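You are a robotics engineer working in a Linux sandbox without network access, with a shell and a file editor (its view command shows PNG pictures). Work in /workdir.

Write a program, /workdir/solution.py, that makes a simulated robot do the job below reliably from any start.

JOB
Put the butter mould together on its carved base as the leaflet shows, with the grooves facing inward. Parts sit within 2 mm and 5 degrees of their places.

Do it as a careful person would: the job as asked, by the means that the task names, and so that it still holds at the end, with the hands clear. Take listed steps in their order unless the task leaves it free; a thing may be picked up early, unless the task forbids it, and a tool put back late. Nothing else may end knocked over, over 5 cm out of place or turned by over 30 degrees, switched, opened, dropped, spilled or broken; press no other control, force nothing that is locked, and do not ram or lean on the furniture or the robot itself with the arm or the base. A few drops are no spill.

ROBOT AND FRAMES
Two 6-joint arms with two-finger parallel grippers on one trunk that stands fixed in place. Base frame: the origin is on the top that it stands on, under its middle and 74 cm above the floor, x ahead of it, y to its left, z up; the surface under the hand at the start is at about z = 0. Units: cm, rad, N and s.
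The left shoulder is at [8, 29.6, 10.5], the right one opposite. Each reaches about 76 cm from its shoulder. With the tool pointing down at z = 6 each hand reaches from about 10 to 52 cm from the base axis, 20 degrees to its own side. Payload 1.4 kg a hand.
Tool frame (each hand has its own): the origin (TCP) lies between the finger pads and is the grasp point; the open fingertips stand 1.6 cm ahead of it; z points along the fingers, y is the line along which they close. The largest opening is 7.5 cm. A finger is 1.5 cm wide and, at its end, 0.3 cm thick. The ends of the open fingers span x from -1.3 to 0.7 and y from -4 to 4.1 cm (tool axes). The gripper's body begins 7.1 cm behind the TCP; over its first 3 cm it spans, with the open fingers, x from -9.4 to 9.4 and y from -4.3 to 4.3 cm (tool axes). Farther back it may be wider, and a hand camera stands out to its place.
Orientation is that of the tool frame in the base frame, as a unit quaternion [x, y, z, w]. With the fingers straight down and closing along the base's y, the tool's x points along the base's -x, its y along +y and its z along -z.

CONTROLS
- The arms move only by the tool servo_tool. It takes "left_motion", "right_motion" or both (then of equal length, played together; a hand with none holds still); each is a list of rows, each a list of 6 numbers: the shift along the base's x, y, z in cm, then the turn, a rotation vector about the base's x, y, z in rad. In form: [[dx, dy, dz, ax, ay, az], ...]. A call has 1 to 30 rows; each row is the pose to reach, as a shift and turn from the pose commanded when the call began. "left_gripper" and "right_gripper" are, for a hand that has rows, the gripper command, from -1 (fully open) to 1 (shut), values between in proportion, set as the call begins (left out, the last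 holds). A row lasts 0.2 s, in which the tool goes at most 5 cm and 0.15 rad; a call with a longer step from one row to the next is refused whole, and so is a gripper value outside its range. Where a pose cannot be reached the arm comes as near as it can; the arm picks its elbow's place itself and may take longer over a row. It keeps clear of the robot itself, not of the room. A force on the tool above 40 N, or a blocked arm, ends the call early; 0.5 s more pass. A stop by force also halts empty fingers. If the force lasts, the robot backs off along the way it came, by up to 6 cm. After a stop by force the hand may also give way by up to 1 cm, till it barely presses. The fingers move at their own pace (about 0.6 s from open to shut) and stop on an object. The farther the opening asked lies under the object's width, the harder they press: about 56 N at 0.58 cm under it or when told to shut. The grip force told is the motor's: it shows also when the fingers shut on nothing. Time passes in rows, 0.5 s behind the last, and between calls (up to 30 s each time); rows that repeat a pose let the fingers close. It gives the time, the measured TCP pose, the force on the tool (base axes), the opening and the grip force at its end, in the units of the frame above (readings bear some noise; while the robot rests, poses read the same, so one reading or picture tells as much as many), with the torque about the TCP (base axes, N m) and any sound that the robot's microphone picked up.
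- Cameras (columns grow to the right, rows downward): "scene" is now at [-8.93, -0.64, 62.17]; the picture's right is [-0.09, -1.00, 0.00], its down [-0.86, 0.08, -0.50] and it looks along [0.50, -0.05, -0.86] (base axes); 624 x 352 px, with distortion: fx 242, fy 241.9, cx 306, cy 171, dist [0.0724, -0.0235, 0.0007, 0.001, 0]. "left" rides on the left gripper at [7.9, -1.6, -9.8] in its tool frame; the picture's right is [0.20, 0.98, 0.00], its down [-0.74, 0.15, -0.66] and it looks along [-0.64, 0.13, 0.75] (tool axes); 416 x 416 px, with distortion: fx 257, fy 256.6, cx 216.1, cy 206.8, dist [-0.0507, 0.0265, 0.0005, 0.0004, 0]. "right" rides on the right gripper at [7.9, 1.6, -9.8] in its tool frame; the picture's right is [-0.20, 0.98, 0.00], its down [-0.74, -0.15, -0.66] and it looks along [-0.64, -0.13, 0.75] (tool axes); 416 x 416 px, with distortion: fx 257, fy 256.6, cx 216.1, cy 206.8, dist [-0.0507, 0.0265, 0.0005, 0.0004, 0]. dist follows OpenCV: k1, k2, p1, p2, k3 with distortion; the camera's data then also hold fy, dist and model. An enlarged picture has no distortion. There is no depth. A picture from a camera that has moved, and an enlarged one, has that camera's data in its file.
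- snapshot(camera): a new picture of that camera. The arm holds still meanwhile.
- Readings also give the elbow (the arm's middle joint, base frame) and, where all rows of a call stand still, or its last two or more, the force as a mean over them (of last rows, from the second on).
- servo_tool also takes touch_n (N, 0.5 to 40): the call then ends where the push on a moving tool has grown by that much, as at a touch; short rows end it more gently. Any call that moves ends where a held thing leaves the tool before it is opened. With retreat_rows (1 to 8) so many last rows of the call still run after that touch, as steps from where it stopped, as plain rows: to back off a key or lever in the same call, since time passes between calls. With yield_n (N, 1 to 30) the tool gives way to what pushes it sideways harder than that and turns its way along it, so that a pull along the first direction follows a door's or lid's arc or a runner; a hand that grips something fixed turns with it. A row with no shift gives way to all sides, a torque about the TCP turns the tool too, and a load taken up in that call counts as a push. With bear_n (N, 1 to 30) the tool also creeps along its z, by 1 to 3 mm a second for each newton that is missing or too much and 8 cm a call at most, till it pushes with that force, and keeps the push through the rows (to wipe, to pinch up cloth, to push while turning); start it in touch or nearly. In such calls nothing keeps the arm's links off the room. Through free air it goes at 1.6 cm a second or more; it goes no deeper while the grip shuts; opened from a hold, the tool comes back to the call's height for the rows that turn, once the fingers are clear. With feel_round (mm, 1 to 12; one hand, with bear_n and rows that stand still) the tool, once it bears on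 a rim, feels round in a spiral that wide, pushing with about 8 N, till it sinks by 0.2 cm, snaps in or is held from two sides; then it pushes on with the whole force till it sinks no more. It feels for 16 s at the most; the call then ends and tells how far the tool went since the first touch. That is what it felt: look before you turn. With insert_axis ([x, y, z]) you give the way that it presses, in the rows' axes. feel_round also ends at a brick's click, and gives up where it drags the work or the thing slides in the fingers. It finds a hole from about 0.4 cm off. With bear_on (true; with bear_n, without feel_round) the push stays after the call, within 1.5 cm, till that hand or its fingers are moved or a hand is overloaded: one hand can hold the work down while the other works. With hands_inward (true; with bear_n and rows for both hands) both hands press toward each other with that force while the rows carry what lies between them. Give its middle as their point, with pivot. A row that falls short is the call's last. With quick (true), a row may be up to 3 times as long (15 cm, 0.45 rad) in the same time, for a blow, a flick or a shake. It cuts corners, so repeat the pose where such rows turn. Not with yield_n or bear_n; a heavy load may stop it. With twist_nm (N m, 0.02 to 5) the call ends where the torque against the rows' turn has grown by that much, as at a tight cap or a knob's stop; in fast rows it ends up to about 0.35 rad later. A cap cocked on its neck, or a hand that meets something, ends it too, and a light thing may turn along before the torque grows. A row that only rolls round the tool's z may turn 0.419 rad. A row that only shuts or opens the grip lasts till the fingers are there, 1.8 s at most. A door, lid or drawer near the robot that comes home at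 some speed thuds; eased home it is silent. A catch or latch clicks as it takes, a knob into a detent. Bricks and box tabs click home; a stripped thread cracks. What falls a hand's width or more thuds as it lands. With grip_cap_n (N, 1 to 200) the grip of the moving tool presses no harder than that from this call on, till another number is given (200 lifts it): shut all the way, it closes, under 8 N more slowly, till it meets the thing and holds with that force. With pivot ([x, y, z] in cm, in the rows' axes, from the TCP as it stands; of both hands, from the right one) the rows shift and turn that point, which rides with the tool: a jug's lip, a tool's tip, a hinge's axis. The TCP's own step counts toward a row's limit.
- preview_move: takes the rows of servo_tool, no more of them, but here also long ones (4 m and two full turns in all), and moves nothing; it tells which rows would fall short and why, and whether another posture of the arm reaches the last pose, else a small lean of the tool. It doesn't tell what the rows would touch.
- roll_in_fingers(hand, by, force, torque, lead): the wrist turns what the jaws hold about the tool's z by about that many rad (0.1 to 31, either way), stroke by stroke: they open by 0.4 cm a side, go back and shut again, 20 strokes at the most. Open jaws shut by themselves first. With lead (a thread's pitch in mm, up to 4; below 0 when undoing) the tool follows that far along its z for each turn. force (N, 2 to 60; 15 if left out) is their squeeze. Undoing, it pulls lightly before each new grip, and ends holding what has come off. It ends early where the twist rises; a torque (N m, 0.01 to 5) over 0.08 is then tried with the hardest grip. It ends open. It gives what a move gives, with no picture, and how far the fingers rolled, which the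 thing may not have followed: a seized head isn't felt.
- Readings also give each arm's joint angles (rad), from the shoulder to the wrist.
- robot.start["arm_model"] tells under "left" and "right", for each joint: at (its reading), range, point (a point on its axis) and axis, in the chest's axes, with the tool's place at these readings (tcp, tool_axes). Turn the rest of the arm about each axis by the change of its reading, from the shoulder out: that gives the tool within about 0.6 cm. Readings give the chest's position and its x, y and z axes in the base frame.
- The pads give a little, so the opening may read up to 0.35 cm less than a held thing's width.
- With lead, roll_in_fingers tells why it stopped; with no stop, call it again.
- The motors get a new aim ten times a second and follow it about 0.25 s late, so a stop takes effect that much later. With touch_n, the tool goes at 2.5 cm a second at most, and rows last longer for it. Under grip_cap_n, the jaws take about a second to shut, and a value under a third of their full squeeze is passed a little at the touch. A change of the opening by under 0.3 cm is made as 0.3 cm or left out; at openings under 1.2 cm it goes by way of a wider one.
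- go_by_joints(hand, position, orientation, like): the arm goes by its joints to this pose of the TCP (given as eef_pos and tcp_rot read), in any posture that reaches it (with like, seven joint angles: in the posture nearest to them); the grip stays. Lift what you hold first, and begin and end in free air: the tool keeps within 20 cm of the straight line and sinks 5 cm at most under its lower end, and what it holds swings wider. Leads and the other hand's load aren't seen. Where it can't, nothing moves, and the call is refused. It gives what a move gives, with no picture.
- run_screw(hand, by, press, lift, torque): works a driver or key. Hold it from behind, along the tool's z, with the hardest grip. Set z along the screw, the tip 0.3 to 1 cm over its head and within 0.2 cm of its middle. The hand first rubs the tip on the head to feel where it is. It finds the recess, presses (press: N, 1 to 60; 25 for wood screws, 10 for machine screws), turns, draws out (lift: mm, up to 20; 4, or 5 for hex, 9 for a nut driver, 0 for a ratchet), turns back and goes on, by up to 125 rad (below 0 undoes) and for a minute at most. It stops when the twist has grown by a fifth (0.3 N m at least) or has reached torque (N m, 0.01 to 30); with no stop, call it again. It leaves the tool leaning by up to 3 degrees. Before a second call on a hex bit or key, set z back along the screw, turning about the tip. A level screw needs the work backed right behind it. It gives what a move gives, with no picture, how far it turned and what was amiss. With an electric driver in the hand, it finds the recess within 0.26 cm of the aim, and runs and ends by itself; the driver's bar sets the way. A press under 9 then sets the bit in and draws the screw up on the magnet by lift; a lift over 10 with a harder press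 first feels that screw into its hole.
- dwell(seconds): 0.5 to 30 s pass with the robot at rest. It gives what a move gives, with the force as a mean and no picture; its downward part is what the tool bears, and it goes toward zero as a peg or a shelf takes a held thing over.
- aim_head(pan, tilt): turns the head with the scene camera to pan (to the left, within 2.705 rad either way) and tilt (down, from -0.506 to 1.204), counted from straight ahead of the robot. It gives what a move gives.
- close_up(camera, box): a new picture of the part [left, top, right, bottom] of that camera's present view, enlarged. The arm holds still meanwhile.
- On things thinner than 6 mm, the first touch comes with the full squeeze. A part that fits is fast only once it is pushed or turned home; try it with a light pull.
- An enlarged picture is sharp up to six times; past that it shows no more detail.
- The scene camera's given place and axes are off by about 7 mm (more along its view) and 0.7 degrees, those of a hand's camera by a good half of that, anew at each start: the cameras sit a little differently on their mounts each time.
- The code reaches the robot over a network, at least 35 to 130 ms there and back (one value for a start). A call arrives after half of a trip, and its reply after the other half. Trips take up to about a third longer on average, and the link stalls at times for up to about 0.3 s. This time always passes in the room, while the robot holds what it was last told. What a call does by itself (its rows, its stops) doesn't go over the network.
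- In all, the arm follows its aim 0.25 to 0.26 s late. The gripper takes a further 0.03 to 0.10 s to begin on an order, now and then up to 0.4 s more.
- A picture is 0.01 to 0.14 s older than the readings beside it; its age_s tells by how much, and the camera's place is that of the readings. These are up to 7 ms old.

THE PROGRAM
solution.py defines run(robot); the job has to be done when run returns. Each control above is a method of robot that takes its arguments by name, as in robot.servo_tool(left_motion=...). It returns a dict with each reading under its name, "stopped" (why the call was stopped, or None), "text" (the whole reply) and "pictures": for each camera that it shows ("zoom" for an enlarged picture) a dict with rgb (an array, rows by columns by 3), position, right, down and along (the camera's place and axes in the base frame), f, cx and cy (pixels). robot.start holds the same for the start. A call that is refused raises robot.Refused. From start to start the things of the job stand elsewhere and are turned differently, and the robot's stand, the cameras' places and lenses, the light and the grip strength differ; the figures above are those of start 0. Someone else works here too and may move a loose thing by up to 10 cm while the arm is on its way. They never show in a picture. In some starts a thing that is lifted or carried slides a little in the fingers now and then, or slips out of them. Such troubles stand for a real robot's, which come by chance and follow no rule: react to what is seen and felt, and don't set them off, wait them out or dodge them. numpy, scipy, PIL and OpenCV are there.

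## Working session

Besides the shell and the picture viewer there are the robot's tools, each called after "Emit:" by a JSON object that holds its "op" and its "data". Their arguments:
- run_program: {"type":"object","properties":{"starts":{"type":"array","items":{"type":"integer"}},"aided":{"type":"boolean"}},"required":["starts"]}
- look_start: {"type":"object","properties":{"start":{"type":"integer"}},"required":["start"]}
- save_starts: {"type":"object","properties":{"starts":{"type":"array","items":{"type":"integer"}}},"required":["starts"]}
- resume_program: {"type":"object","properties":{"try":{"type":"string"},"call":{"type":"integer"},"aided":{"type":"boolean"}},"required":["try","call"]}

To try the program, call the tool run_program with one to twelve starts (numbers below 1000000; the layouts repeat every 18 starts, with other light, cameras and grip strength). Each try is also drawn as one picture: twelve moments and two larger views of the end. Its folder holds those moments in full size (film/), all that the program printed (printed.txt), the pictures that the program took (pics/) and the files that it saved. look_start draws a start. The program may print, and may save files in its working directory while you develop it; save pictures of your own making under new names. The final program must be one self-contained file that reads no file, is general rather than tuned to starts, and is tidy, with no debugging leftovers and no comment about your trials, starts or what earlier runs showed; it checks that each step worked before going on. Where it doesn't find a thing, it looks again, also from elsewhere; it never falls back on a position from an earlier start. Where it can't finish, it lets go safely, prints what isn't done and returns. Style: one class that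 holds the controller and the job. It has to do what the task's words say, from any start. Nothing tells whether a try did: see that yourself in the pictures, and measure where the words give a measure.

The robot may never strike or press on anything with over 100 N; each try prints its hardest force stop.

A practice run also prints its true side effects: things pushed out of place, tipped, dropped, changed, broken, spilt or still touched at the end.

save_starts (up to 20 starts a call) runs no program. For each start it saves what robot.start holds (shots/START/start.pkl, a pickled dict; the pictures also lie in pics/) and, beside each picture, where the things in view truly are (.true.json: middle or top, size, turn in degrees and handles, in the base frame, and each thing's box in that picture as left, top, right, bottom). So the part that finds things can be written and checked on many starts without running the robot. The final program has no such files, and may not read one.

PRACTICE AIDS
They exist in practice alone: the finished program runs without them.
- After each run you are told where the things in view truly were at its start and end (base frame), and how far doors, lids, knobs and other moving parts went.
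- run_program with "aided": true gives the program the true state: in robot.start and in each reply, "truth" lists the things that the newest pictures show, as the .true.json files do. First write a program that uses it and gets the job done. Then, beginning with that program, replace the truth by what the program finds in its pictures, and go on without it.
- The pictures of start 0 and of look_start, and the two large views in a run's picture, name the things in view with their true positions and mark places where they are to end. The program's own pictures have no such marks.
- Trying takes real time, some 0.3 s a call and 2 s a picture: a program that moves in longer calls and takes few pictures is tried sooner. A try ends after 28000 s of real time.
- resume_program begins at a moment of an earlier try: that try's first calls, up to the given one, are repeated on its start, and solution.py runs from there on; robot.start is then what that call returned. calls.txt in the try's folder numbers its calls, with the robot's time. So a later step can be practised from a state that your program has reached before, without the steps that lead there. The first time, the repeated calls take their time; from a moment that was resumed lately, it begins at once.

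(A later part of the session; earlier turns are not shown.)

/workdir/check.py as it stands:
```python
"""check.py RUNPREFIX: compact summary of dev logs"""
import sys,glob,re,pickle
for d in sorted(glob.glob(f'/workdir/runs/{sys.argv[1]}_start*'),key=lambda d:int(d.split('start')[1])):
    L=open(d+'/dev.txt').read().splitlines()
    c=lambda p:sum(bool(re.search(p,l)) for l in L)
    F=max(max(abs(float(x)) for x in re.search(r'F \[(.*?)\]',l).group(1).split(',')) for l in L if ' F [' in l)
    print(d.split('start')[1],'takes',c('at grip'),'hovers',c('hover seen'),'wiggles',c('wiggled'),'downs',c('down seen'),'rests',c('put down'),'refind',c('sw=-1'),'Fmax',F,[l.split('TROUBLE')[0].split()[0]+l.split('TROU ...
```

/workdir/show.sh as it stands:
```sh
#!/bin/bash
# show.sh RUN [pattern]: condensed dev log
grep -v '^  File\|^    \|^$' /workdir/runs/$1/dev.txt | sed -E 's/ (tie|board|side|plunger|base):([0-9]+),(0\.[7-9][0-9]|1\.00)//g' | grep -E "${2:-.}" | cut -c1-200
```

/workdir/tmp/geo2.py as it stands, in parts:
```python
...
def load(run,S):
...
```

Emit:
{"op": "run_program", "data": {"starts": [112,113,114,115,116,117,118,119,120,121,122,123]}}

```text
start 112: the program ran to its end; ended at 401 s after 272 calls; force stops 0; side effects: none; picture: runs/022_start112/film.png
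truly, at the start (base frame, cm): carved mould base middle [30.3, -27.0, 1.1], turned 49.0 degrees; grooved mould side middle [15.1, -4.8, 3.1], turned -61.0 degrees; mould end board middle [43.8, -31.7, 2.7], turned -50.0 degrees; brass tie middle [40.7, -13.2, 1.3], turned 177.0 degrees; grooved mould side middle [20.9, 2.8, 3.1], turned -31.0 degrees; mould end board middle [50.1, -40.1, 2.7], turned -37.0 degrees; brass tie middle [65.6, -28.2, 1.3], turned -84.0 degrees; butter plunger middle [42.3, -0.3, 4.2], turned 149.0 degrees; coarse salt crock middle [21.2, 45.3, 6.0], turned -30.0 degrees; butter mould leaflet middle [53.7, 13.2, 13.3], turned -45.0 degrees
truly, at the end (base frame, cm): carved mould base middle [30.3, -27.0, 1.1], turned 49.0 degrees; grooved mould side middle [27.5, -24.5, 4.5], turned -131.0 degrees; mould end board middle [26.4, -31.4, 4.9], turned -131.0 degrees; brass tie middle [25.3, -32.6, 7.1], turned 49.0 degrees; grooved mould side middle [33.0, -29.4, 4.5], turned 49.0 degrees; mould end board middle [34.1, -22.6, 4.9], turned -131.0 degrees; brass tie middle [35.2, -21.4, 7.1], turned -131.0 degrees; butter plunger middle [30.3, -26.9, 6.4], turned 49.0 degrees; coarse salt crock middle [21.2, 45.3, 6.0], turned -30.0 degrees
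The butter mould is put together.
calls 273 real 636 cpu 43 seated 7

start 113: the program ran to its end; ended at 434 s after 312 calls; force stops 0; side effects: none; picture: runs/022_start113/film.png
truly, at the start (base frame, cm): carved mould base middle [42.4, -12.8, 1.1], turned -20.0 degrees; grooved mould side middle [13.2, -16.9, 3.1], turned -70.0 degrees; mould end board middle [51.2, -31.3, 2.7], turned -72.0 degrees; brass tie middle [68.9, -29.4, 1.3], turned 23.0 degrees; grooved mould side middle [25.7, 7.0, 3.1], turned -38.0 degrees; mould end board middle [57.8, -36.3, 2.7], turned -56.0 degrees; brass tie middle [28.8, -21.5, 1.3], turned 35.0 degrees; butter plunger middle [38.9, 21.7, 4.2], turned 83.0 degrees; coarse salt crock middle [21.2, 45.3, 6.0], turned -30.0 degrees; butter mould leaflet middle [62.0, 3.6, 13.3], turned -45.0 degrees
truly, at the end (base frame, cm): carved mould base middle [42.4, -12.8, 1.1], turned -20.0 degrees; grooved mould side middle [43.6, -9.4, 4.5], turned 160.0 degrees; mould end board middle [36.9, -10.8, 4.9], turned -20.0 degrees; brass tie middle [49.3, -15.4, 7.1], turned 161.0 degrees; grooved mould side middle [41.1, -16.3, 4.5], turned -20.0 degrees; mould end board middle [47.8, -14.8, 4.9], turned -19.0 degrees; brass tie middle [35.4, -10.4, 7.1], turned 160.0 degrees; butter plunger middle [42.4, -12.9, 6.4], turned -19.0 degrees; coarse salt crock middle [21.2, 45.3, 6.0], turned -30.0 degrees
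138 the right hand does not see the parts where they were
263 a plunger has been moved
The butter mould is put together.
calls 313 real 682 cpu 46 seated 7

start 114: the program ran to its end; ended at 809 s after 537 calls; force stops 0; side effects: none; picture: runs/022_start114/film.png
truly, at the start (base frame, cm): carved mould base middle [25.4, -9.6, 1.1], turned -140.0 degrees; grooved mould side middle [3.7, -14.1, 3.1], turned -36.0 degrees; mould end board middle [35.4, -31.5, 2.7], turned -53.0 degrees; brass tie middle [46.8, -22.2, 1.3], turned 16.0 degrees; grooved mould side middle [10.7, 4.5, 3.1], turned -73.0 degrees; mould end board middle [35.3, -38.9, 2.7], turned -22.0 degrees; brass tie middle [16.2, -24.6, 1.3], turned 110.0 degrees; butter plunger middle [21.6, 23.5, 4.2], turned -43.0 degrees; coarse salt crock middle [10.6, 48.8, 6.0], turned -30.0 degrees; butter mould leaflet middle [51.6, 8.1, 13.3], turned -44.0 degrees
truly, at the end (base frame, cm): carved mould base middle [25.4, -9.6, 1.1], turned -140.0 degrees; grooved mould side middle [27.8, -12.4, 4.5], turned 40.0 degrees; mould end board middle [21.0, -13.3, 4.9], turned 40.0 degrees; brass tie middle [19.6, -14.4, 7.1], turned -140.0 degrees; grooved mould side middle [23.1, -6.7, 4.5], turned -140.0 degrees; mould end board middle [29.9, -5.8, 4.9], turned 40.0 degrees; brass tie middle [31.1, -4.8, 7.1], turned -141.0 degrees; butter plunger middle [25.4, -9.6, 6.4], turned -140.0 degrees; coarse salt crock middle [10.6, 48.8, 6.0], turned -30.0 degrees
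198 no way to take the tie
204 no way to take the tie
287 the tie does not go in
The butter mould is put together.
calls 538 real 1314 cpu 79 seated 7

start 115: the program ran to its end; ended at 532 s after 353 calls; force stops 0; side effects: none; picture: runs/022_start115/film.png
truly, at the start (base frame, cm): carved mould base middle [44.6, 20.7, 1.1], turned -28.0 degrees; grooved mould side middle [51.3, 50.1, 3.1], turned -113.0 degrees; mould end board middle [18.7, 23.8, 2.7], turned -144.0 degrees; brass tie middle [37.3, 3.5, 1.3], turned -164.0 degrees; grooved mould side middle [63.1, 32.1, 3.1], turned -161.0 degrees; mould end board middle [25.8, 2.9, 2.7], turned -113.0 degrees; brass tie middle [31.2, 10.2, 1.3], turned -33.0 degrees; butter plunger middle [30.3, 37.6, 4.2], turned 122.0 degrees; glazed butter bowl middle [23.5, -36.3, 3.6], turned 135.0 degrees; butter mould leaflet middle [60.0, 0.9, 13.3], turned -137.0 degrees
truly, at the end (base frame, cm): carved mould base middle [42.7, 20.0, 1.1], turned -48.0 degrees; grooved mould side middle [45.4, 22.4, 4.5], turned 132.0 degrees; mould end board middle [46.6, 15.7, 4.9], turned 132.0 degrees; brass tie middle [37.7, 25.4, 7.1], turned -48.0 degrees; grooved mould side middle [39.9, 17.5, 4.5], turned -48.0 degrees; mould end board middle [38.8, 24.3, 4.9], turned -48.0 degrees; brass tie middle [47.7, 14.5, 7.1], turned -48.0 degrees; butter plunger middle [42.7, 20.0, 6.4], turned 132.0 degrees; glazed butter bowl middle [23.5, -36.3, 3.6], turned 135.0 degrees
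The butter mould is put together.
calls 354 real 776 cpu 50 seated 7

start 116: the program ran to its end; ended at 417 s after 285 calls; force stops 0; side effects: none; picture: runs/022_start116/film.png
truly, at the start (base frame, cm): carved mould base middle [46.7, -16.8, 1.1], turned 33.0 degrees; grooved mould side middle [18.5, -17.1, 3.1], turned -35.0 degrees; mould end board middle [30.4, -31.6, 2.7], turned -69.0 degrees; brass tie middle [27.8, -15.8, 1.3], turned 9.0 degrees; grooved mould side middle [19.3, -4.8, 3.1], turned -82.0 degrees; mould end board middle [47.8, -40.2, 2.7], turned -41.0 degrees; brass tie middle [54.7, -47.1, 1.3], turned 84.0 degrees; butter plunger middle [27.3, 12.1, 4.2], turned 89.0 degrees; coarse salt crock middle [21.2, 45.3, 6.0], turned -30.0 degrees; butter mould leaflet middle [61.9, 1.6, 13.3], turned -43.0 degrees
truly, at the end (base frame, cm): carved mould base middle [44.5, -17.1, 1.1], turned 52.0 degrees; grooved mould side middle [47.4, -19.4, 4.5], turned 52.0 degrees; mould end board middle [48.1, -12.5, 4.9], turned -128.0 degrees; brass tie middle [40.0, -23.0, 7.1], turned -128.0 degrees; grooved mould side middle [41.6, -14.8, 4.5], turned -128.0 degrees; mould end board middle [40.9, -21.7, 4.9], turned -128.0 degrees; brass tie middle [49.0, -11.3, 7.1], turned 52.0 degrees; butter plunger middle [44.4, -17.1, 6.4], turned 52.0 degrees; coarse salt crock middle [21.2, 45.3, 6.0], turned -30.0 degrees
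The butter mould is put together.
calls 286 real 625 cpu 42 seated 7

start 117: the program ran to its end; ended at 414 s after 273 calls; force stops 0; side effects: none; picture: runs/022_start117/film.png
truly, at the start (base frame, cm): carved mould base middle [36.8, -3.8, 1.1], turned 146.0 degrees; grooved mould side middle [10.4, 2.0, 3.1], turned -51.0 degrees; mould end board middle [32.3, -30.7, 2.7], turned -30.0 degrees; brass tie middle [56.2, -33.2, 1.3], turned 77.0 degrees; grooved mould side middle [13.3, 5.8, 3.1], turned -45.0 degrees; mould end board middle [40.6, -33.6, 2.7], turned -5.0 degrees; brass tie middle [24.0, -10.2, 1.3], turned -172.0 degrees; butter plunger middle [21.6, 11.3, 4.2], turned -127.0 degrees; butter mould leaflet middle [49.9, 14.5, 13.3], turned -46.0 degrees; coarse salt crock middle [14.1, 52.3, 6.0], turned -30.0 degrees
truly, at the end (base frame, cm): carved mould base middle [36.8, -3.8, 1.1], turned 146.0 degrees; grooved mould side middle [38.9, -0.7, 4.5], turned 146.0 degrees; mould end board middle [32.0, -0.5, 4.9], turned -34.0 degrees; brass tie middle [30.6, 0.4, 7.1], turned 146.0 degrees; grooved mould side middle [34.7, -6.9, 4.5], turned -34.0 degrees; mould end board middle [41.6, -7.1, 4.9], turned 146.0 degrees; brass tie middle [42.9, -8.0, 7.1], turned 146.0 degrees; butter plunger middle [36.8, -3.8, 6.4], turned 146.0 degrees; coarse salt crock middle [14.1, 52.3, 6.0], turned -30.0 degrees; butter mould leaflet middle [49.9, 14.5, 13.3], turned -46.0 degrees
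The butter mould is put together.
calls 274 real 652 cpu 46 seated 7

start 118: the program ran to its end; ended at 439 s after 289 calls; force stops 0; side effects: none; picture: runs/022_start118/film.png
truly, at the start (base frame, cm): carved mould base middle [31.8, -18.2, 1.1], turned -116.0 degrees; grooved mould side middle [12.1, -10.0, 3.1], turned -76.0 degrees; mould end board middle [48.6, -21.0, 2.7], turned -77.0 degrees; brass tie middle [45.5, -8.0, 1.3], turned -149.0 degrees; grooved mould side middle [14.6, 2.4, 3.1], turned -29.0 degrees; mould end board middle [41.5, -30.1, 2.7], turned -4.0 degrees; brass tie middle [56.5, -15.4, 1.3], turned 174.0 degrees; butter plunger middle [21.9, 15.8, 4.2], turned 86.0 degrees; butter mould leaflet middle [53.2, 11.2, 13.3], turned -46.0 degrees; coarse salt crock middle [14.1, 52.3, 6.0], turned -30.0 degrees
truly, at the end (base frame, cm): carved mould base middle [31.8, -18.2, 1.1], turned -116.0 degrees; grooved mould side middle [28.5, -16.6, 4.5], turned -116.0 degrees; mould end board middle [34.4, -13.0, 4.9], turned -116.0 degrees; brass tie middle [28.5, -24.8, 7.1], turned 64.0 degrees; grooved mould side middle [35.1, -19.9, 4.5], turned 64.0 degrees; mould end board middle [29.2, -23.5, 4.9], turned 64.0 degrees; brass tie middle [35.1, -11.6, 7.1], turned 64.0 degrees; butter plunger middle [31.7, -18.3, 6.4], turned 64.0 degrees; coarse salt crock middle [14.1, 52.3, 6.0], turned -30.0 degrees
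206 the tie slipped out of the fingers
The butter mould is put together.
calls 290 real 654 cpu 45 seated 7

start 119: the program ran to its end; ended at 388 s after 264 calls; force stops 0; side effects: none; picture: runs/022_start119/film.png
truly, at the start (base frame, cm): carved mould base middle [39.1, -14.5, 1.1], turned -78.0 degrees; grooved mould side middle [14.1, -4.1, 3.1], turned -37.0 degrees; mould end board middle [44.6, -30.6, 2.7], turned -71.0 degrees; brass tie middle [44.3, -40.3, 1.3], turned -125.0 degrees; grooved mould side middle [20.3, -2.5, 3.1], turned -50.0 degrees; mould end board middle [56.0, -30.3, 2.7], turned -7.0 degrees; brass tie middle [65.7, -36.7, 1.3], turned -114.0 degrees; butter plunger middle [29.5, 3.7, 4.2], turned 135.0 degrees; coarse salt crock middle [21.2, 45.3, 6.0], turned -30.0 degrees; butter mould leaflet middle [62.6, -1.8, 13.3], turned -51.0 degrees
truly, at the end (base frame, cm): carved mould base middle [39.1, -14.4, 1.1], turned -78.0 degrees; grooved mould side middle [35.5, -15.2, 4.5], turned -79.0 degrees; mould end board middle [40.2, -20.1, 4.9], turned -78.0 degrees; brass tie middle [40.5, -21.7, 7.1], turned -78.0 degrees; grooved mould side middle [42.7, -13.7, 4.5], turned 102.0 degrees; mould end board middle [38.0, -8.8, 4.9], turned -78.0 degrees; brass tie middle [37.6, -7.2, 7.1], turned -78.0 degrees; butter plunger middle [39.2, -14.5, 6.4], turned 102.0 degrees; coarse salt crock middle [21.2, 45.3, 6.0], turned -30.0 degrees
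The butter mould is put together.
calls 265 real 609 cpu 42 seated 7

start 120: the program ran to its end; ended at 372 s after 263 calls; force stops 0; side effects: none; picture: runs/022_start120/film.png
truly, at the start (base frame, cm): carved mould base middle [43.6, 18.6, 1.1], turned 121.0 degrees; grooved mould side middle [43.6, 40.6, 3.1], turned -118.0 degrees; mould end board middle [35.3, 6.5, 2.7], turned -172.0 degrees; brass tie middle [34.8, -4.4, 1.3], turned 69.0 degrees; grooved mould side middle [59.8, 33.7, 3.1], turned -136.0 degrees; mould end board middle [28.7, 11.5, 2.7], turned -132.0 degrees; brass tie middle [19.4, 14.9, 1.3], turned -33.0 degrees; butter plunger middle [64.1, 24.8, 4.2], turned -177.0 degrees; glazed butter bowl middle [23.5, -43.3, 3.6], turned 135.0 degrees; butter mould leaflet middle [61.5, -3.4, 13.3], turned -136.0 degrees
truly, at the end (base frame, cm): carved mould base middle [43.6, 18.6, 1.1], turned 121.0 degrees; grooved mould side middle [40.4, 16.7, 4.5], turned -59.0 degrees; mould end board middle [46.6, 13.6, 4.9], turned -59.0 degrees; brass tie middle [47.5, 12.3, 7.1], turned 121.0 degrees; grooved mould side middle [46.8, 20.5, 4.5], turned 121.0 degrees; mould end board middle [40.6, 23.5, 4.9], turned -59.0 degrees; brass tie middle [39.7, 25.0, 7.1], turned 121.0 degrees; butter plunger middle [43.6, 18.6, 6.4], turned 121.0 degrees; glazed butter bowl middle [23.5, -43.3, 3.6], turned 135.0 degrees
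The butter mould is put together.
calls 264 real 588 cpu 43 seated 7

start 121: the program ran to its end; ended at 420 s after 282 calls; force stops 0; side effects: none; picture: runs/022_start121/film.png
truly, at the start (base frame, cm): carved mould base middle [36.3, -24.2, 1.1], turned -176.0 degrees; grooved mould side middle [12.3, -15.1, 3.1], turned -43.0 degrees; mould end board middle [49.2, -33.6, 2.7], turned -33.0 degrees; brass tie middle [57.1, -19.1, 1.3], turned -22.0 degrees; grooved mould side middle [21.9, 1.0, 3.1], turned -38.0 degrees; mould end board middle [58.6, -35.2, 2.7], turned -30.0 degrees; brass tie middle [37.6, -2.7, 1.3], turned 46.0 degrees; butter plunger middle [25.6, 10.7, 4.2], turned -34.0 degrees; coarse salt crock middle [21.2, 45.3, 6.0], turned -30.0 degrees; butter mould leaflet middle [59.5, 6.0, 13.3], turned -46.0 degrees
truly, at the end (base frame, cm): carved mould base middle [36.3, -24.2, 1.1], turned -176.0 degrees; grooved mould side middle [36.1, -20.5, 4.5], turned -176.0 degrees; mould end board middle [30.5, -24.6, 4.9], turned 3.0 degrees; brass tie middle [28.9, -24.6, 7.1], turned 4.0 degrees; grooved mould side middle [36.5, -27.9, 4.5], turned 3.0 degrees; mould end board middle [42.1, -23.8, 4.9], turned 3.0 degrees; brass tie middle [43.7, -23.7, 7.1], turned -177.0 degrees; butter plunger middle [36.3, -24.2, 6.4], turned 3.0 degrees; coarse salt crock middle [21.2, 45.3, 6.0], turned -30.0 degrees
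101 out of the right arm's reach
The butter mould is put together.
calls 283 real 643 cpu 43 seated 7

start 122: the program ran to its end; ended at 441 s after 310 calls; force stops 0; side effects: none; picture: runs/022_start122/film.png
truly, at the start (base frame, cm): carved mould base middle [41.4, -13.8, 1.1], turned -150.0 degrees; grooved mould side middle [16.5, -9.5, 3.1], turned -34.0 degrees; mould end board middle [37.1, -34.8, 2.7], turned -65.0 degrees; brass tie middle [56.2, -21.5, 1.3], turned -38.0 degrees; grooved mould side middle [20.4, -1.4, 3.1], turned -45.0 degrees; mould end board middle [54.9, -36.6, 2.7], turned -69.0 degrees; brass tie middle [67.2, -28.6, 1.3], turned 66.0 degrees; butter plunger middle [31.2, 3.4, 4.2], turned -108.0 degrees; coarse salt crock middle [21.2, 45.3, 6.0], turned -30.0 degrees; butter mould leaflet middle [60.7, 4.7, 13.3], turned -46.0 degrees
truly, at the end (base frame, cm): carved mould base middle [39.1, -17.0, 1.1], turned -130.0 degrees; grooved mould side middle [41.9, -19.4, 4.5], turned 50.0 degrees; mould end board middle [35.2, -21.4, 4.9], turned -130.0 degrees; brass tie middle [34.3, -22.6, 7.1], turned -130.0 degrees; grooved mould side middle [36.2, -14.6, 4.5], turned -131.0 degrees; mould end board middle [42.9, -12.6, 4.9], turned -130.0 degrees; brass tie middle [43.9, -11.4, 7.1], turned 50.0 degrees; butter plunger middle [39.0, -17.1, 6.4], turned -130.0 degrees; coarse salt crock middle [21.2, 45.3, 6.0], turned -30.0 degrees
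The butter mould is put together.
calls 311 real 682 cpu 46 seated 7

start 123: the program ran to its end; ended at 403 s after 288 calls; force stops 0; side effects: none; picture: runs/022_start123/film.png
truly, at the start (base frame, cm): carved mould base middle [37.8, -15.7, 1.1], turned 150.0 degrees; grooved mould side middle [13.4, -7.4, 3.1], turned -35.0 degrees; mould end board middle [50.6, -28.9, 2.7], turned -84.0 degrees; brass tie middle [71.2, -26.7, 1.3], turned 63.0 degrees; grooved mould side middle [19.7, 1.8, 3.1], turned -36.0 degrees; mould end board middle [39.9, -37.6, 2.7], turned -72.0 degrees; brass tie middle [60.6, -34.8, 1.3], turned -139.0 degrees; butter plunger middle [31.9, 5.5, 4.2], turned -25.0 degrees; coarse salt crock middle [21.2, 45.3, 6.0], turned -30.0 degrees; butter mould leaflet middle [56.7, 6.8, 13.3], turned -41.0 degrees
truly, at the end (base frame, cm): carved mould base middle [37.8, -15.7, 1.1], turned 150.0 degrees; grooved mould side middle [39.6, -12.4, 4.5], turned 150.0 degrees; mould end board middle [42.8, -18.5, 4.9], turned -30.0 degrees; brass tie middle [44.1, -19.4, 7.1], turned 150.0 degrees; grooved mould side middle [35.9, -18.8, 4.5], turned -30.0 degrees; mould end board middle [32.8, -12.7, 4.9], turned -30.0 degrees; brass tie middle [31.4, -11.9, 7.1], turned -31.0 degrees; butter plunger middle [37.9, -15.7, 6.4], turned -30.0 degrees; coarse salt crock middle [21.2, 45.3, 6.0], turned -30.0 degrees
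The butter mould is put together.
calls 289 real 618 cpu 43 seated 7
```

```bash
cd /workdir && python3 check.py 022; echo; ./show.sh 022_start113 | awk '$1>=122 && $1<=160 || $1>=255 && $1<=285' | cut -c1-190; echo; ./show.sh 022_start121 | awk '$1>=90 && $1<=118'
```

```text
112 takes 7 hovers 8 wiggles 1 downs 7 rests 0 refind 0 Fmax 6.6 []
113 takes 8 hovers 7 wiggles 0 downs 7 rests 1 refind 0 Fmax 7.5 ['138 the right hand does not see the parts where they were', '263 a plunger has been moved']
114 takes 12 hovers 16 wiggles 1 downs 22 rests 2 refind 0 Fmax 5.7 ['198 no way to take the tie', '204 no way to take the tie', '287 the tie does not go in']
115 takes 10 hovers 9 wiggles 2 downs 7 rests 3 refind 0 Fmax 9.0 []
116 takes 8 hovers 7 wiggles 0 downs 7 rests 1 refind 0 Fmax 7.0 []
117 takes 7 hovers 8 wiggles 1 downs 7 rests 0 refind 0 Fmax 5.1 []
118 takes 8 hovers 7 wiggles 0 downs 7 rests 0 refind 0 Fmax 7.7 ['206 the tie slipped out of the fingers']
119 takes 7 hovers 7 wiggles 0 downs 7 rests 0 refind 0 Fmax 4.9 []
120 takes 7 hovers 7 wiggles 0 downs 7 rests 0 refind 0 Fmax 7.7 []
121 takes 7 hovers 7 wiggles 0 downs 7 rests 0 refind 0 Fmax 5.9 ["101 out of the right arm's reach"]
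122 takes 9 hovers 8 wiggles 1 downs 7 rests 2 refind 0 Fmax 9.0 []
123 takes 8 hovers 7 wiggles 0 downs 7 rests 1 refind 0 Fmax 5.9 []

125 175s   look22 r sw=0.14 hand[1.6 0.7 -2.1 | 0.05 0.35 -0.07] st=1.0
125 175s plan board at [ 57.56 -36.07] n=1 right cost 2.2 slant 30 twist 0 pad [0.  0.  4.4] -> seat [-5.8  0.   2.2]
128 178s   look23 r sw=0.12 hand[3.2 -2.8 10.9 | -0.27 -1.62 -0.19] st=3.6
131 185s at grip [0.5 -0.2 1.5 | -0.20 -0.08 0.07] F [-7.4, 1.7, -1.1] w 2.8
133 187s plan board at [ 57.42 -35.99] n=1 right cost 1.3 slant 30 twist 0 pad [0.  0.  4.4] -> seat [-5.8  0.   2.2]
138 192s   look24 r sw=0.13 hand[-16.4 -4.7 -27.1 | -1.48 6.11 -0.00] st=9.5 load[-9.6 -0.3 -8.4 | 0.09 -2.04 -0.22]
138 192s   look25 r sw=0.23 hand[-16.8 -5.2 -27.6 | -1.36 5.74 0.05] st=9.5 board:93,0.48 side:121,0.67 load[-8.0 -0.3 -5.8 | 0.32 2.32 0.01]
138 192s TROUBLE the right hand does not see the parts where they were
145 196s survey: base(41.8,-12.8,1.1) board(36.4,-11.0,5.0)S board(20.6,-41.9,27.9)T12 side(40.6,-16.3,4.6)S tie(68.4,-29.3,1.3) plunger(38.2,21.8,4.2) tie(28.3,-21.6,1.3) side(43.1,-9.3,4.6
145 196s plan board at [ 21.04 -42.21] n=1 right cost 1.3 slant 30 twist 3 pad [0.  0.  4.4] -> seat [-5.8  0.   2.2]
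149 201s   look26 r sw=0.49 hand[-6.7 4.8 3.7 | -0.44 -4.45 -2.01] st=2.6 load[-7.0 -0.3 -2.5 | 0.31 -1.18 -0.23]
153 208s   look27 r sw=0.00 hand[-2.7 2.0 -3.4 | 0.06 0.06 0.14] st=2.5 load[-0.3 0.2 -1.5 | -0.06 -0.29 -0.18]
156 212s   look28 r sw=0.00 hand[0.0 -0.3 0.1 | -0.02 0.04 -0.07] st=0.4 load[0.6 0.0 0.2 | 0.11 -0.47 -0.18]
156 212s hover seen [-0.3 0.8 -0.7 | -0.35 0.18 -0.00] F [-3.4, -0.2, -1.9] w 0.7
157 217s entered [-0.1 0.5 1.1 | -0.08 -0.05 -0.11] F [-6.7, -2.2, -3.0] w 0.7
255 359s   look48 r sw=0.00 hand[0.1 -0.8 -0.1 | -0.05 0.03 -0.03] st=0.5 load[0.1 -0.0 -0.2 | 0.17 0.04 0.04]
255 359s down seen [-0.9 0.4 1.0 | -0.10 0.68 -0.21] F [-0.3, 0.0, -0.5] w 1.01
259 362s   look49 r sw=0.00 hand[-0.2 0.4 0.1 | -0.06 0.07 0.02] st=0.5
259 362s seat tie 125 0.95 [-0.5 0.0 -0.1 | 0.21 0.69 0.24]
259 362s plan plunger at [38.29 21.87] n=1 left cost 3.4 slant 38 twist 0 pad [0.  0.  7.1] -> seat [0.  0.  2.2]
263 371s TROUBLE a plunger has been moved
268 374s survey: base(41.9,-12.9,1.1) board(36.5,-11.1,5.0)S board(47.5,-14.8,5.0)S side(40.7,-16.4,4.6)S tie(49.0,-15.4,7.1)S tie(35.0,-10.5,7.1)S side(43.3,-9.4,4.6)S plunger(40.7,28.8,4.2
268 374s plan plunger at [40.74 28.82] n=1 left cost 3.4 slant 38 twist 0 pad [0.  0.  7.1] -> seat [0.  0.  2.2]
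273 380s   look50 l sw=0.50 hand[-4.7 2.1 2.8 | -1.15 -1.24 1.62] st=1.0
273 380s plan plunger at [40.78 28.83] n=1 left cost 3.7 slant 38 twist 0 pad [0.  0.  7.1] -> seat [0.  0.  2.2]
276 383s   look51 l sw=0.15 hand[0.1 0.2 -0.9 | 0.26 -0.22 0.30] st=0.5
279 390s at grip [0.1 -0.4 -0.4 | -0.16 -0.02 -0.10] F [-0.2, 0.2, -0.1] w 5.0
281 392s plan plunger at [40.53 28.79] n=1 left cost 3.3 slant 38 twist -0 pad [-0.   0.   7.1] -> seat [0.  0.  2.2]

91 143s   look16 r sw=0.14 hand[0.2 0.6 0.5 | -0.31 -0.35 -0.17] st=1.3
94 150s at grip [-0.4 0.4 -0.2 | 0.11 0.03 0.30] F [-0.3, 0.0, -1.2] w 2.74
96 152s plan board at [ 48.9  -32.02] n=1 right cost 2.9 slant 15 twist -0 pad [ 0.  -0.   4.4] -> seat [5.8 0.  2.2]
101 157s   look17 r sw=0.12 hand[-0.7 -1.8 1.1 | -0.12 -0.25 -0.19] st=0.9 load[0.6 -0.4 -0.6 | 0.42 -0.70 -0.08]
101 157s TROUBLE out of the right arm's reach
109 162s survey: base(36.0,-22.8,1.1) tie(56.9,-17.6,1.3) board(20.8,-40.7,27.1)T24 board(58.6,-33.8,2.7) plunger(25.1,12.2,4.2) side(36.3,-26.5,4.6)S tie(37.2,-1.2,1.3) side(35.7,-19.1,4.6)S
109 162s plan board at [ 21.73 -41.33] n=2 right cost 1.1 slant 14 twist -0 pad [ 0.04 -0.07  4.36] -> seat [-5.8  0.   2.2]
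113 167s   look18 r sw=0.00 hand[-0.2 -0.3 0.5 | -0.02 -0.17 -0.07] st=0.5 load[-0.0 0.0 0.3 | -0.02 0.22 -0.00]
117 173s   look19 r sw=0.00 hand[0.0 0.3 0.1 | 0.06 -0.10 0.09] st=0.6 load[0.1 -0.1 0.1 | -0.06 0.17 0.09]
```

```bash
cd /workdir && ./show.sh 022_start114 | awk '$1>=150' | grep -v " look" | cut -c1-170
```

```text
155 236s down seen [0.5 1.1 2.2 | -0.58 -0.38 0.20] F [-1.3, -2.0, 2.3] w 0.72
159 239s seat board 74 0.97 [0.7 0.3 1.3 | -1.22 0.27 0.21]
159 239s plan tie at [ 16.11 -24.5 ] n=1 right cost 15.3 slant 15 twist -20 pad [ 0.  -3.8  1.9] -> rest [ 48. -42.  -0.]
159 239s plan tie at [ 16.11 -24.5 ] n=1 right cost 15.0 slant 15 twist -20 pad [ 0.  -3.8  1.9] -> rest [ 26.5 -41.5  -0. ]
159 239s plan tie at [ 46.63 -22.06] n=1 right cost 1.2 slant 0 twist 0 pad [0.  0.  2.4] -> seat [7.4 0.  5.8]
159 239s plan tie at [ 46.63 -22.06] n=1 right cost 0.8 slant 0 twist 0 pad [0.  0.  2.2] -> seat [-7.4  0.   5.8]
159 239s plan tie at [ 46.63 -22.06] n=1 right cost 0.8 slant 0 twist 0 pad [0.  0.  2.2] -> seat [-7.4  0.   5.8]
165 252s plan tie at [ 46.79 -22.1 ] n=1 right cost 0.8 slant 0 twist 0 pad [0.  0.  2.2] -> seat [-7.4  0.   5.8]
171 262s at grip [-0.1 -0.3 -1.0 | 0.17 0.14 -0.27] F [1.3, 0.6, -0.2] w 3.11
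173 265s plan tie at [ 46.49 -22.2 ] n=1 right cost 0.5 slant 0 twist 0 pad [0.  0.  2.2] -> seat [-7.4  0.   5.8]
185 281s hover seen [-1.6 -0.5 -1.5 | -0.04 0.14 -0.05] F [0.4, -1.4, -0.4] w 1.03
186 286s entered [2.4 0.7 -0.1 | 0.32 -0.33 0.15] F [-1.4, -3.0, -2.8] w 1.03
190 292s down seen [1.8 -1.2 5.6 | -0.18 -0.36 -0.06] F [-0.1, -0.7, 3.3] w 1.03
193 296s down seen [2.2 -1.2 5.8 | -0.10 -0.31 0.08] F [0.1, -1.4, 4.7] w 1.03
198 301s seat tie 42 0.72 [0.6 -0.4 -0.1 | -1.22 -0.66 0.06]
198 301s seat tie 45 0.78 [0.3 -0.9 3.2 | -0.75 -1.48 -0.08]
198 301s plan tie none
198 301s TROUBLE no way to take the tie
204 309s survey: base(25.3,-9.4,1.1) tie(16.1,-24.5,1.3) plunger(21.5,23.8,4.2) side(27.7,-12.2,4.6)S tie(19.5,-14.2,7.4)S board(29.8,-5.5,5.0)S board(20.9,-13.0,5.1)S si
204 309s plan tie none
204 309s TROUBLE no way to take the tie
208 309s survey: base(25.3,-9.4,1.1) tie(16.1,-24.6,1.3) plunger(21.5,23.9,4.2) side(27.7,-12.2,4.6)S tie(19.5,-14.2,7.4)S board(29.8,-5.5,5.0)S board(20.9,-13.0,5.1)S si
208 309s plan tie at [ 16.09 -24.57] n=1 right cost 15.6 slant 15 twist -20 pad [ 0.  -3.8  1.9] -> rest [ 26.5 -42.   -0. ]
212 318s plan tie at [ 16.13 -24.47] n=1 right cost 15.8 slant 15 twist -20 pad [ 0.  -3.8  1.9] -> rest [ 27.  -41.5  -0. ]
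218 329s at grip [-1.3 -1.8 0.2 | -0.40 0.38 0.16] F [0.0, -1.7, 0.5] w 4.73
220 331s plan tie at [ 15.96 -23.15] n=1 right cost 2.1 slant 15 twist -0 pad [ 0.  -3.8  1.9] -> seat [7.4 0.  5.8]
233 351s hover seen [-1.3 2.0 -2.4 | 0.58 0.13 0.03] F [0.7, 0.7, -0.7] w 1.06
234 357s entered [-0.1 -1.3 8.1 | -0.14 -0.20 0.05] F [0.4, 0.8, 1.8] w 1.06
235 361s wiggled [0.2 -2.2 8.5 | -0.41 -0.71 0.14] F [-0.1, 1.6, 3.1] w 1.06
239 366s hover seen [-0.2 -1.1 1.0 | -0.41 0.25 -0.29] F [1.2, 4.2, 0.3] w 1.06
240 371s entered [-0.3 -0.3 -0.4 | 0.17 0.18 0.01] F [-1.6, -1.3, -1.0] w 1.06
244 376s down seen [4.7 -0.2 6.5 | -0.21 -1.61 0.58] F [1.6, 3.6, 1.8] w 1.06
247 381s down seen [4.8 -0.4 6.6 | -0.79 -1.96 0.81] F [0.8, 2.0, 3.8] w 1.06
252 388s hover seen [-0.2 -0.1 -2.0 | 0.42 0.19 0.03] F [0.3, 0.4, -0.6] w 1.06
253 394s entered [0.8 -0.3 0.1 | 0.26 0.01 0.16] F [-0.7, -0.2, -1.4] w 1.06
257 399s down seen [4.2 -0.7 6.8 | -0.57 -1.58 0.35] F [1.0, 1.4, 1.6] w 1.06
260 403s down seen [4.3 -1.1 6.5 | -0.45 -1.86 0.40] F [1.0, 3.4, 3.2] w 1.06
265 410s hover seen [0.8 0.1 0.1 | 0.03 -0.03 -0.01] F [0.9, 0.6, -0.4] w 1.06
266 416s entered [-0.2 -0.1 0.7 | 0.30 0.24 0.09] F [-0.2, -0.8, -2.1] w 1.06
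270 421s down seen [4.2 -1.6 6.3 | -0.46 -1.54 0.49] F [0.6, -0.6, 1.4] w 1.06
273 426s down seen [4.3 -1.6 6.7 | -0.70 -1.83 0.35] F [0.1, 2.5, 2.8] w 1.06
278 433s hover seen [-0.9 -0.0 -0.9 | 1.04 0.09 0.10] F [0.1, -0.4, -1.1] w 1.06
279 438s entered [1.1 0.8 -1.3 | 0.45 -0.04 0.23] F [0.3, 2.2, 1.0] w 1.06
283 444s down seen [4.3 0.0 7.0 | -0.53 -1.85 0.31] F [0.4, 0.8, 1.6] w 1.06
286 448s down seen [4.3 0.1 7.3 | -0.43 -2.22 0.77] F [0.0, 1.6, 2.2] w 1.06
287 450s TROUBLE the tie does not go in
295 459s seat tie 30 0.89 [-1.2 -1.5 0.1 | 0.16 -7.17 1.84]
295 459s seat tie 34 0.97 [1.5 -1.4 0.8 | 0.64 -18.85 -0.55]
295 459s survey: base(25.3,-9.4,1.1) tie(19.7,-38.8,24.0)T49 plunger(21.6,23.8,4.2) side(27.8,-12.3,4.5)S tie(19.8,-14.1,7.2)T19 board(29.8,-5.6,5.0)S board(20.8,-13.1,5.
295 459s plan tie at [ 20.55 -39.33] n=2 right cost 8.0 slant 17 twist -0 pad [ 0.01 -3.8   1.77] -> rest [ 45.  -23.5  -0. ]
304 473s put down [0.1 1.8 -1.0 | 0.64 -0.47 -0.03] F [2.0, 1.3, 4.6] w 1.06
307 476s plan tie at [ 20.14 -13.81] n=2 right cost 1.4 slant 0 twist 0 pad [0.  0.  2.2] -> seat [-7.4  0.   5.8]
314 486s plan tie at [ 20.18 -13.81] n=2 right cost 1.3 slant 0 twist 0 pad [0.  0.  2.2] -> seat [-7.4  0.   5.8]
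321 497s at grip [-0.4 -1.3 0.5 | 0.06 0.07 -0.03] F [0.7, 3.7, 2.0] w 3.06
323 500s plan tie at [ 19.92 -14.25] n=2 right cost 0.5 slant 0 twist 0 pad [0.  0.  2.2] -> seat [-7.4  0.   5.8]
336 519s hover seen [1.0 -1.8 -1.0 | -0.08 0.17 -0.04] F [0.1, -0.4, -0.4] w 1.03
337 524s entered [-0.7 1.6 -0.2 | 0.56 0.08 -0.05] F [0.9, -2.6, -3.1] w 1.03
341 530s down seen [-3.8 -2.7 3.2 | -0.62 0.20 -0.28] F [-1.0, 0.6, 2.9] w 1.03
344 534s down seen [-3.2 -3.2 3.7 | -0.63 0.50 -0.47] F [-1.4, -0.4, 4.9] w 1.03
348 540s hover seen [-0.3 -1.3 0.4 | 0.18 0.34 -0.44] F [0.2, 1.3, -1.7] w 1.03
349 545s entered [-1.3 -0.9 -0.5 | -0.05 -0.03 -0.08] F [-0.5, -0.6, -1.5] w 1.03
353 551s down seen [-2.7 -2.9 3.6 | -0.74 0.15 -0.34] F [-1.0, 0.1, 3.9] w 1.03
356 555s down seen [-2.4 -3.1 3.4 | -0.82 0.28 -0.40] F [-1.6, -0.9, 4.8] w 1.03
360 558s seat tie 56 0.80 [-1.1 -0.8 1.7 | -1.18 2.06 -0.51]
360 558s plan tie at [ 44.59 -23.17] n=1 right cost 1.2 slant 0 twist 0 pad [0.  0.  2.4] -> seat [7.4 0.  5.8]
365 568s plan tie at [ 44.7  -23.25] n=1 right cost 1.2 slant 0 twist 0 pad [0.  0.  2.4] -> seat [7.4 0.  5.8]
371 578s at grip [0.7 -0.8 -0.0 | -0.08 -0.02 -0.09] F [-4.2, 0.3, -0.4] w 3.14
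373 580s plan tie at [ 44.48 -23.31] n=1 right cost 0.5 slant 0 twist 0 pad [0.  0.  2.4] -> seat [7.4 0.  5.8]
385 596s hover seen [0.1 -0.1 0.4 | 0.18 0.13 0.23] F [1.1, 0.8, -0.4] w 1.03
386 601s entered [-1.1 0.3 -1.3 | 0.17 0.12 0.02] F [-3.4, -3.1, -1.7] w 1.03
390 606s down seen [1.1 0.9 1.1 | 0.27 -0.85 -0.27] F [-0.8, -0.2, -1.4] w 1.03
394 610s seat tie 106 0.95 [0.5 0.6 0.4 | 0.97 0.13 -0.50]
394 610s plan plunger at [21.6 23.8] n=1 left cost 0.9 slant 22 twist 0 pad [0.  0.  7.1] -> seat [0.  0.  2.2]
399 618s plan plunger at [21.6  23.78] n=1 left cost 0.9 slant 22 twist 0 pad [0.  0.  7.1] -> seat [0.  0.  2.2]
405 628s at grip [1.1 -0.4 -0.5 | -0.01 -0.04 0.12] F [-0.3, -0.3, 0.6] w 5.0
407 630s plan plunger at [21.59 23.92] n=1 left cost 0.8 slant 22 twist 0 pad [-0.  -0.   7.1] -> seat [0.  0.  2.2]
419 648s hover seen [-0.0 0.3 0.1 | -0.13 0.05 -0.11] F [0.6, -1.0, 0.5] w 2.85
420 653s entered [0.6 0.7 -1.7 | 0.12 -0.15 0.56] F [3.1, -5.7, 2.3] w 2.85
426 659s down seen [-0.1 0.9 1.4 | -0.23 -0.11 -0.54] F [0.5, -1.4, 2.1] w 2.85
430 662s seat plunger 69 0.81 [0.1 0.7 0.1 | -0.81 0.38 -0.43]
436 670s seat tie 37 0.99 [-2.2 -0.3 -0.2 | -0.36 -2.13 -0.08]
436 670s seat tie 37 0.99 [-2.2 -0.3 -0.2 | -0.36 -2.13 -0.08]
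436 670s survey: base(25.3,-9.4,1.1) tie(31.0,-4.5,7.1)S plunger(25.2,-9.3,6.4)S side(27.6,-12.2,4.6)S tie(19.5,-14.3,7.1) board(29.7,-5.5,5.0)S board(20.9,-13.1,5.0)S si
436 670s plan plunger at [25.27 -9.39] n=1 right cost 0.1 slant 8 twist 0 pad [0.  0.  7.1] -> seat [0.  0.  2.2]
441 678s plan plunger at [25.33 -9.34] n=1 right cost 0.1 slant 8 twist 0 pad [0.  0.  7.1] -> seat [0.  0.  2.2]
448 689s at grip [-0.2 -0.5 0.7 | 0.20 0.20 -0.01] F [0.0, 0.3, -0.6] w 5.03
450 692s plan plunger at [25.24 -9.41] n=1 right cost 7.2 slant 7 twist 0 pad [-0.   0.   7.1] -> rest [ 45.5 -22.   -0. ]
458 703s put down [-0.4 -0.3 2.0 | 0.13 -0.03 -0.13] F [2.1, 0.3, 3.5] w 2.82
461 706s plan tie at [ 19.58 -14.25] n=1 right cost 1.7 slant 0 twist 0 pad [0.  0.  2.6] -> seat [-7.4  0.   5.8]
467 713s plan tie at [ 19.56 -14.21] n=1 right cost 1.6 slant 0 twist 0 pad [0.  0.  2.4] -> seat [-7.4  0.   5.8]
474 724s at grip [1.5 -0.3 1.7 | 0.30 -0.61 -0.10] F [0.0, -0.4, 1.7] w 3.12
476 726s plan tie at [ 19.77 -14.25] n=1 right cost 0.5 slant 0 twist 0 pad [0.  0.  2.4] -> seat [-7.4  0.   5.8]
488 740s hover seen [-2.2 -0.2 -0.2 | 0.02 0.01 0.12] F [-0.5, -0.5, -2.3] w 1.03
489 745s entered [-0.2 0.1 -1.2 | 0.03 0.01 0.22] F [-0.2, -0.2, -2.3] w 1.03
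493 750s down seen [-1.3 -0.9 0.8 | 0.20 0.21 0.03] F [-0.6, -0.7, 1.8] w 1.03
497 753s seat tie 32 1.00 [-0.8 -0.6 1.1 | -0.86 -1.46 0.20]
497 753s plan plunger at [ 45.45 -22.07] n=1 right cost 0.1 slant 8 twist 0 pad [0.  0.  7.1] -> seat [0.  0.  2.2]
501 759s plan plunger at [ 45.48 -22.25] n=1 right cost 0.1 slant 8 twist 0 pad [0.  0.  7.1] -> seat [0.  0.  2.2]
507 769s at grip [-0.7 -1.5 -2.0 | 0.09 -0.06 0.13] F [1.7, 0.2, 0.7] w 5.03
509 772s plan plunger at [ 45.4  -22.35] n=1 right cost 0.1 slant 7 twist 0 pad [-0.   0.   7.1] -> seat [0.  0.  2.2]
521 789s hover seen [-1.7 0.1 0.3 | -0.22 0.35 -0.05] F [-0.5, -0.6, 0.4] w 2.85
522 794s entered [-1.4 0.6 -0.9 | 0.21 0.12 0.01] F [-0.7, -0.8, -1.5] w 2.85
528 801s down seen [0.1 -0.3 1.1 | -0.06 -0.03 -0.05] F [1.8, 2.4, 2.4] w 2.85
532 804s seat plunger 66 0.92 [0.2 -0.2 -0.9 | -0.02 0.31 0.38]
537 809s survey: base(25.3,-9.3,1.1) tie(31.1,-4.5,7.1)S plunger(25.3,-9.3,6.3)S side(27.7,-12.1,4.5)S tie(19.6,-14.1,7.1)S board(29.8,-5.5,5.0)S board(20.9,-13.0,5.0)S s
```

```bash
cd /workdir && cat > tmp/s_down.py <<'E'
import glob,re,sys,numpy as np
np.set_printoptions(precision=1,suppress=True,linewidth=170)
rows={}
vec=lambda l:np.array([float(x) for x in re.search(r'\[(.*?)\]',l).group(1).replace('|','').split()])
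for d in sorted(sum((glob.glob(f'/workdir/runs/{r}_start*') for r in sys.argv[1:]),[])):
    kind=None; sign=1; ent=None; downs=[]
    for l in open(d+'/dev.txt'):
        m=re.search(r'plan (\w+) .*slant (\d+).*pad (\[.*?\]) -> seat \[ *(-?[\d.]+)',l)
        if m: kind=m.group(1); sign=np.sign(float(m.group(4))) or 1; grip=m.group(2),m.group(3)
        if ' entered' in l or ' wiggled' in l: ent=vec(l); downs=[]
        if 'down seen' in l: downs.append(vec(l))
        if re.search(r's seat ',l) and downs:
            s=vec(l); rows.setdefault(kind,[]).append((d[-12:],sign*ent[0],sign*downs[-1][0],downs[-1][1],downs[-1][2],len(downs),sign*s[0],s[1],s[2],s[4],grip)); downs=[]
for k,r in rows.items():
    a=np.array([x[1:10] for x in r]); print(k,len(r),'cols: entered_out down_out down_y down_z n seat_out seat_y seat_z tilt')
    for p in (0,5,50,95,100): print('  ',p,np.percentile(a,p,axis=0))
    for x in r:
        if x[4]>2.8 or x[5]>1 or abs(x[2])>1.8: print('     ',x[0],np.array(x[1:10]),x[10])
E
python3 tmp/s_down.py 016 017 018 019 021 022; grep -n "^19[0-9] " runs/022_start114/dev.txt | cut -c1-220
```

```text
side 77 cols: entered_out down_out down_y down_z n seat_out seat_y seat_z tilt
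   0 [-1.  -1.8 -1.3 -0.4  1.  -1.1 -0.7  0.1 -0.6]
   5 [-0.7 -1.1 -0.6  0.8  1.  -0.8 -0.5  0.2 -0.3]
   50 [ 0.1 -0.1 -0.1  1.4  1.  -0.2  0.   0.6 -0. ]
   95 [1.  0.4 0.4 2.2 1.  0.5 0.3 0.9 0.3]
   100 [1.1 0.8 0.6 3.2 1.  0.7 0.6 1.  0.7]
      022_start122 [ 1.   0.4 -0.8  3.2  1.   0.2 -0.1  0.5  0.2] ('8', '[0. 0. 5.]')
board 78 cols: entered_out down_out down_y down_z n seat_out seat_y seat_z tilt
   0 [-1.1 -0.8 -2.   0.6  1.  -0.9 -1.3 -0.2 -0.9]
   5 [-0.8 -0.6 -1.1  1.1  1.  -0.7 -0.5  0.  -0.6]
   50 [-0.1  0.1 -0.2  1.8  1.   0.1  0.   0.7  0. ]
   95 [0.7 0.6 1.  3.1 1.  0.8 0.9 1.2 0.7]
   100 [0.9 0.7 1.5 4.4 1.  1.3 1.3 1.5 1.1]
      /016_start67 [-0.2  0.7  1.   4.4  1.  -0.   0.7  0.9 -0.4] ('15', '[ 0.  -0.   4.4]')
      /016_start71 [ 0.5  0.1  1.5  3.7  1.   0.2  0.3  0.4 -0.4] ('38', '[0.  0.  4.4]')
      /017_start13 [-0.7  0.4 -0.7  3.4  1.  -0.3 -0.1  1.1 -0.4] ('15', '[ 0.  -0.   4.4]')
      022_start113 [-0.1  0.2  0.6  3.1  1.   0.2  0.5  0.2  0.7] ('15', '[ 0.  -0.   4.4]')
      022_start117 [ 0.5 -0.1  0.2  3.1  1.  -0.7  0.5  1.   0.2] ('15', '[ 0.  -0.   4.4]')
tie 82 cols: entered_out down_out down_y down_z n seat_out seat_y seat_z tilt
   0 [-2.4 -2.2 -3.3 -2.   1.  -1.2 -1.5 -1.  -7.2]
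   5 [-1.2 -0.7 -1.5 -0.4  1.  -0.8 -1.1 -0.6 -1.7]
   50 [-0.1  0.2  0.1  0.7  1.   0.  -0.1  0.1  0.1]
   95 [1.1 1.3 1.3 2.3 2.  1.1 0.7 1.1 2.1]
   100 [1.3 4.3 1.6 7.3 2.  1.5 1.  1.7 2.9]
      /017_start13 [ 0.4 -0.6  0.4 -0.4  2.   0.  -0.  -1.  -0.6] ('15', '[0.  0.  2.6]')
      s/018_start2 [-1.5  0.7  1.6  3.6  1.   0.6 -0.2  0.3  1.9] ('20', '[0.   0.32 2.48]')
      021_start101 [-0.4  1.2  0.6  1.6  2.   0.5  0.4  1.1  1. ] ('38', '[0.  0.  2.2]')
      021_start111 [ 1.2  0.4 -3.3  2.2  2.  -0.4  0.1  0.2  2.5] ('38', '[0.  0.  2.6]')
      022_start114 [-2.4 -2.2 -1.2  5.8  2.  -0.6 -0.4 -0.1 -0.7] ('0', '[0.  0.  2.2]')
      022_start114 [ 1.1  4.3  0.1  7.3  2.  -1.2 -1.5  0.1 -7.2] ('15', '[ 0.  -3.8  1.9]')
      022_start114 [ 1.3  2.4 -3.1  3.4  2.   1.1 -0.8  1.7  2.1] ('0', '[0.  0.  2.2]')
plunger 38 cols: entered_out down_out down_y down_z n seat_out seat_y seat_z tilt
   0 [-1.4 -2.  -0.6 -0.4  1.  -1.1 -1.1 -1.  -2.1]
   5 [-1.3 -1.4 -0.4  0.9  1.  -1.1 -0.9 -0.8 -0.9]
   50 [-0.1 -0.1  0.2  1.9  1.   0.  -0.2  0.8  0. ]
   95 [1.3 1.1 1.3 2.7 1.  0.9 0.8 1.7 0.9]
   100 [1.9 1.5 1.4 3.3 1.  1.1 1.5 1.9 1.1]
      021_start104 [ 0.8 -1.3  1.   3.   1.  -0.2 -0.2  1.6  1.1] ('15', '[-0.   0.   7.1]')
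      022_start113 [ 1.3 -2.   1.3  0.3  1.  -0.2  0.2  0.3 -2.1] ('38', '[-0.   0.   7.1]')
      022_start123 [ 0.4 -0.9  0.8  3.3  1.  -1.1 -0.5 -0.8 -0.5] ('15', '[ 0.  -0.   7.1]')
86:190 292s   look35 r sw=0.00 hand[0.2 -0.4 0.1 | -0.03 -0.01 -0.07] st=0.4 base:282,0.93 tie:87,0.97 plunger:36,0.99 side:71,0.88 tie:43,0.93 board:29,1.00 board:17,1.00 side:106,0.93 load[-0.1 -0.0 0.2 | 0.00 -0.08 -0
87:190 292s down seen [1.8 -1.2 5.6 | -0.18 -0.36 -0.06] F [-0.1, -0.7, 3.3] w 1.03
88:193 296s   look36 r sw=0.00 hand[-0.0 0.0 0.2 | 0.00 0.03 0.02] st=0.3 base:282,0.93 tie:87,0.96 plunger:38,0.96 side:64,0.89 tie:49,0.92 board:28,1.00 board:16,1.00 side:105,0.92 load[0.0 0.0 -0.1 | -0.00 -0.06 -0.05
89:193 296s down seen [2.2 -1.2 5.8 | -0.10 -0.31 0.08] F [0.1, -1.4, 4.7] w 1.03
90:198 301s   look37 r sw=0.00 hand[-0.5 0.4 -0.1 | 0.03 0.03 0.08] st=0.5 base:249,0.90 tie:89,0.96 plunger:30,0.95 side:128,0.93 tie:36,0.65 board:47,0.98 board:25,1.00 side:116,0.92
91:198 301s seat tie 42 0.72 [0.6 -0.4 -0.1 | -1.22 -0.66 0.06]
92:198 301s seat tie 45 0.78 [0.3 -0.9 3.2 | -0.75 -1.48 -0.08]
93:198 301s plan tie none
94:198 301s TROUBLE no way to take the tie
```

```bash
cd /workdir && python3 - <<'E'
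import cv2,numpy as np,pickle
L=pickle.load(open('runs/022_start114/log.pkl','rb'))
ims=[]
for k in range(191,209):
    n,kw,x=L[k]
    for c,p in x.get('pictures',{}).items():
        print(k,n,kw,c,p['rgb'].shape)
def pic(k): return list(L[k][2]['pictures'].values())[0]['rgb']
a=[cv2.resize(pic(k),(624,624)) for k in (192,197)]
b=[pic(k) for k in (193,198)]
cv2.imwrite('tmp/m.jpg',np.vstack([np.hstack(a),np.hstack(b)])[...,::-1])
E
```

```text
192 snapshot {'camera': 'right'} right (416, 416, 3)
193 close_up {'camera': 'scene', 'box': [258, 104, 417, 194]} zoom (350, 624, 3)
197 snapshot {'camera': 'right'} right (416, 416, 3)
198 close_up {'camera': 'scene', 'box': [258, 104, 417, 194]} zoom (350, 624, 3)
201 snapshot {'camera': 'scene'} scene (352, 624, 3)
202 close_up {'camera': 'scene', 'box': [247, 98, 425, 199]} zoom (350, 624, 3)
203 close_up {'camera': 'scene', 'box': [131, 114, 309, 214]} zoom (350, 624, 3)
204 close_up {'camera': 'scene', 'box': [287, 0, 466, 100]} zoom (350, 624, 3)
205 snapshot {'camera': 'scene'} scene (352, 624, 3)
206 close_up {'camera': 'scene', 'box': [247, 98, 425, 199]} zoom (350, 624, 3)
207 close_up {'camera': 'scene', 'box': [130, 114, 309, 214]} zoom (350, 624, 3)
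208 close_up {'camera': 'scene', 'box': [287, 0, 465, 100]} zoom (350, 624, 3)
```

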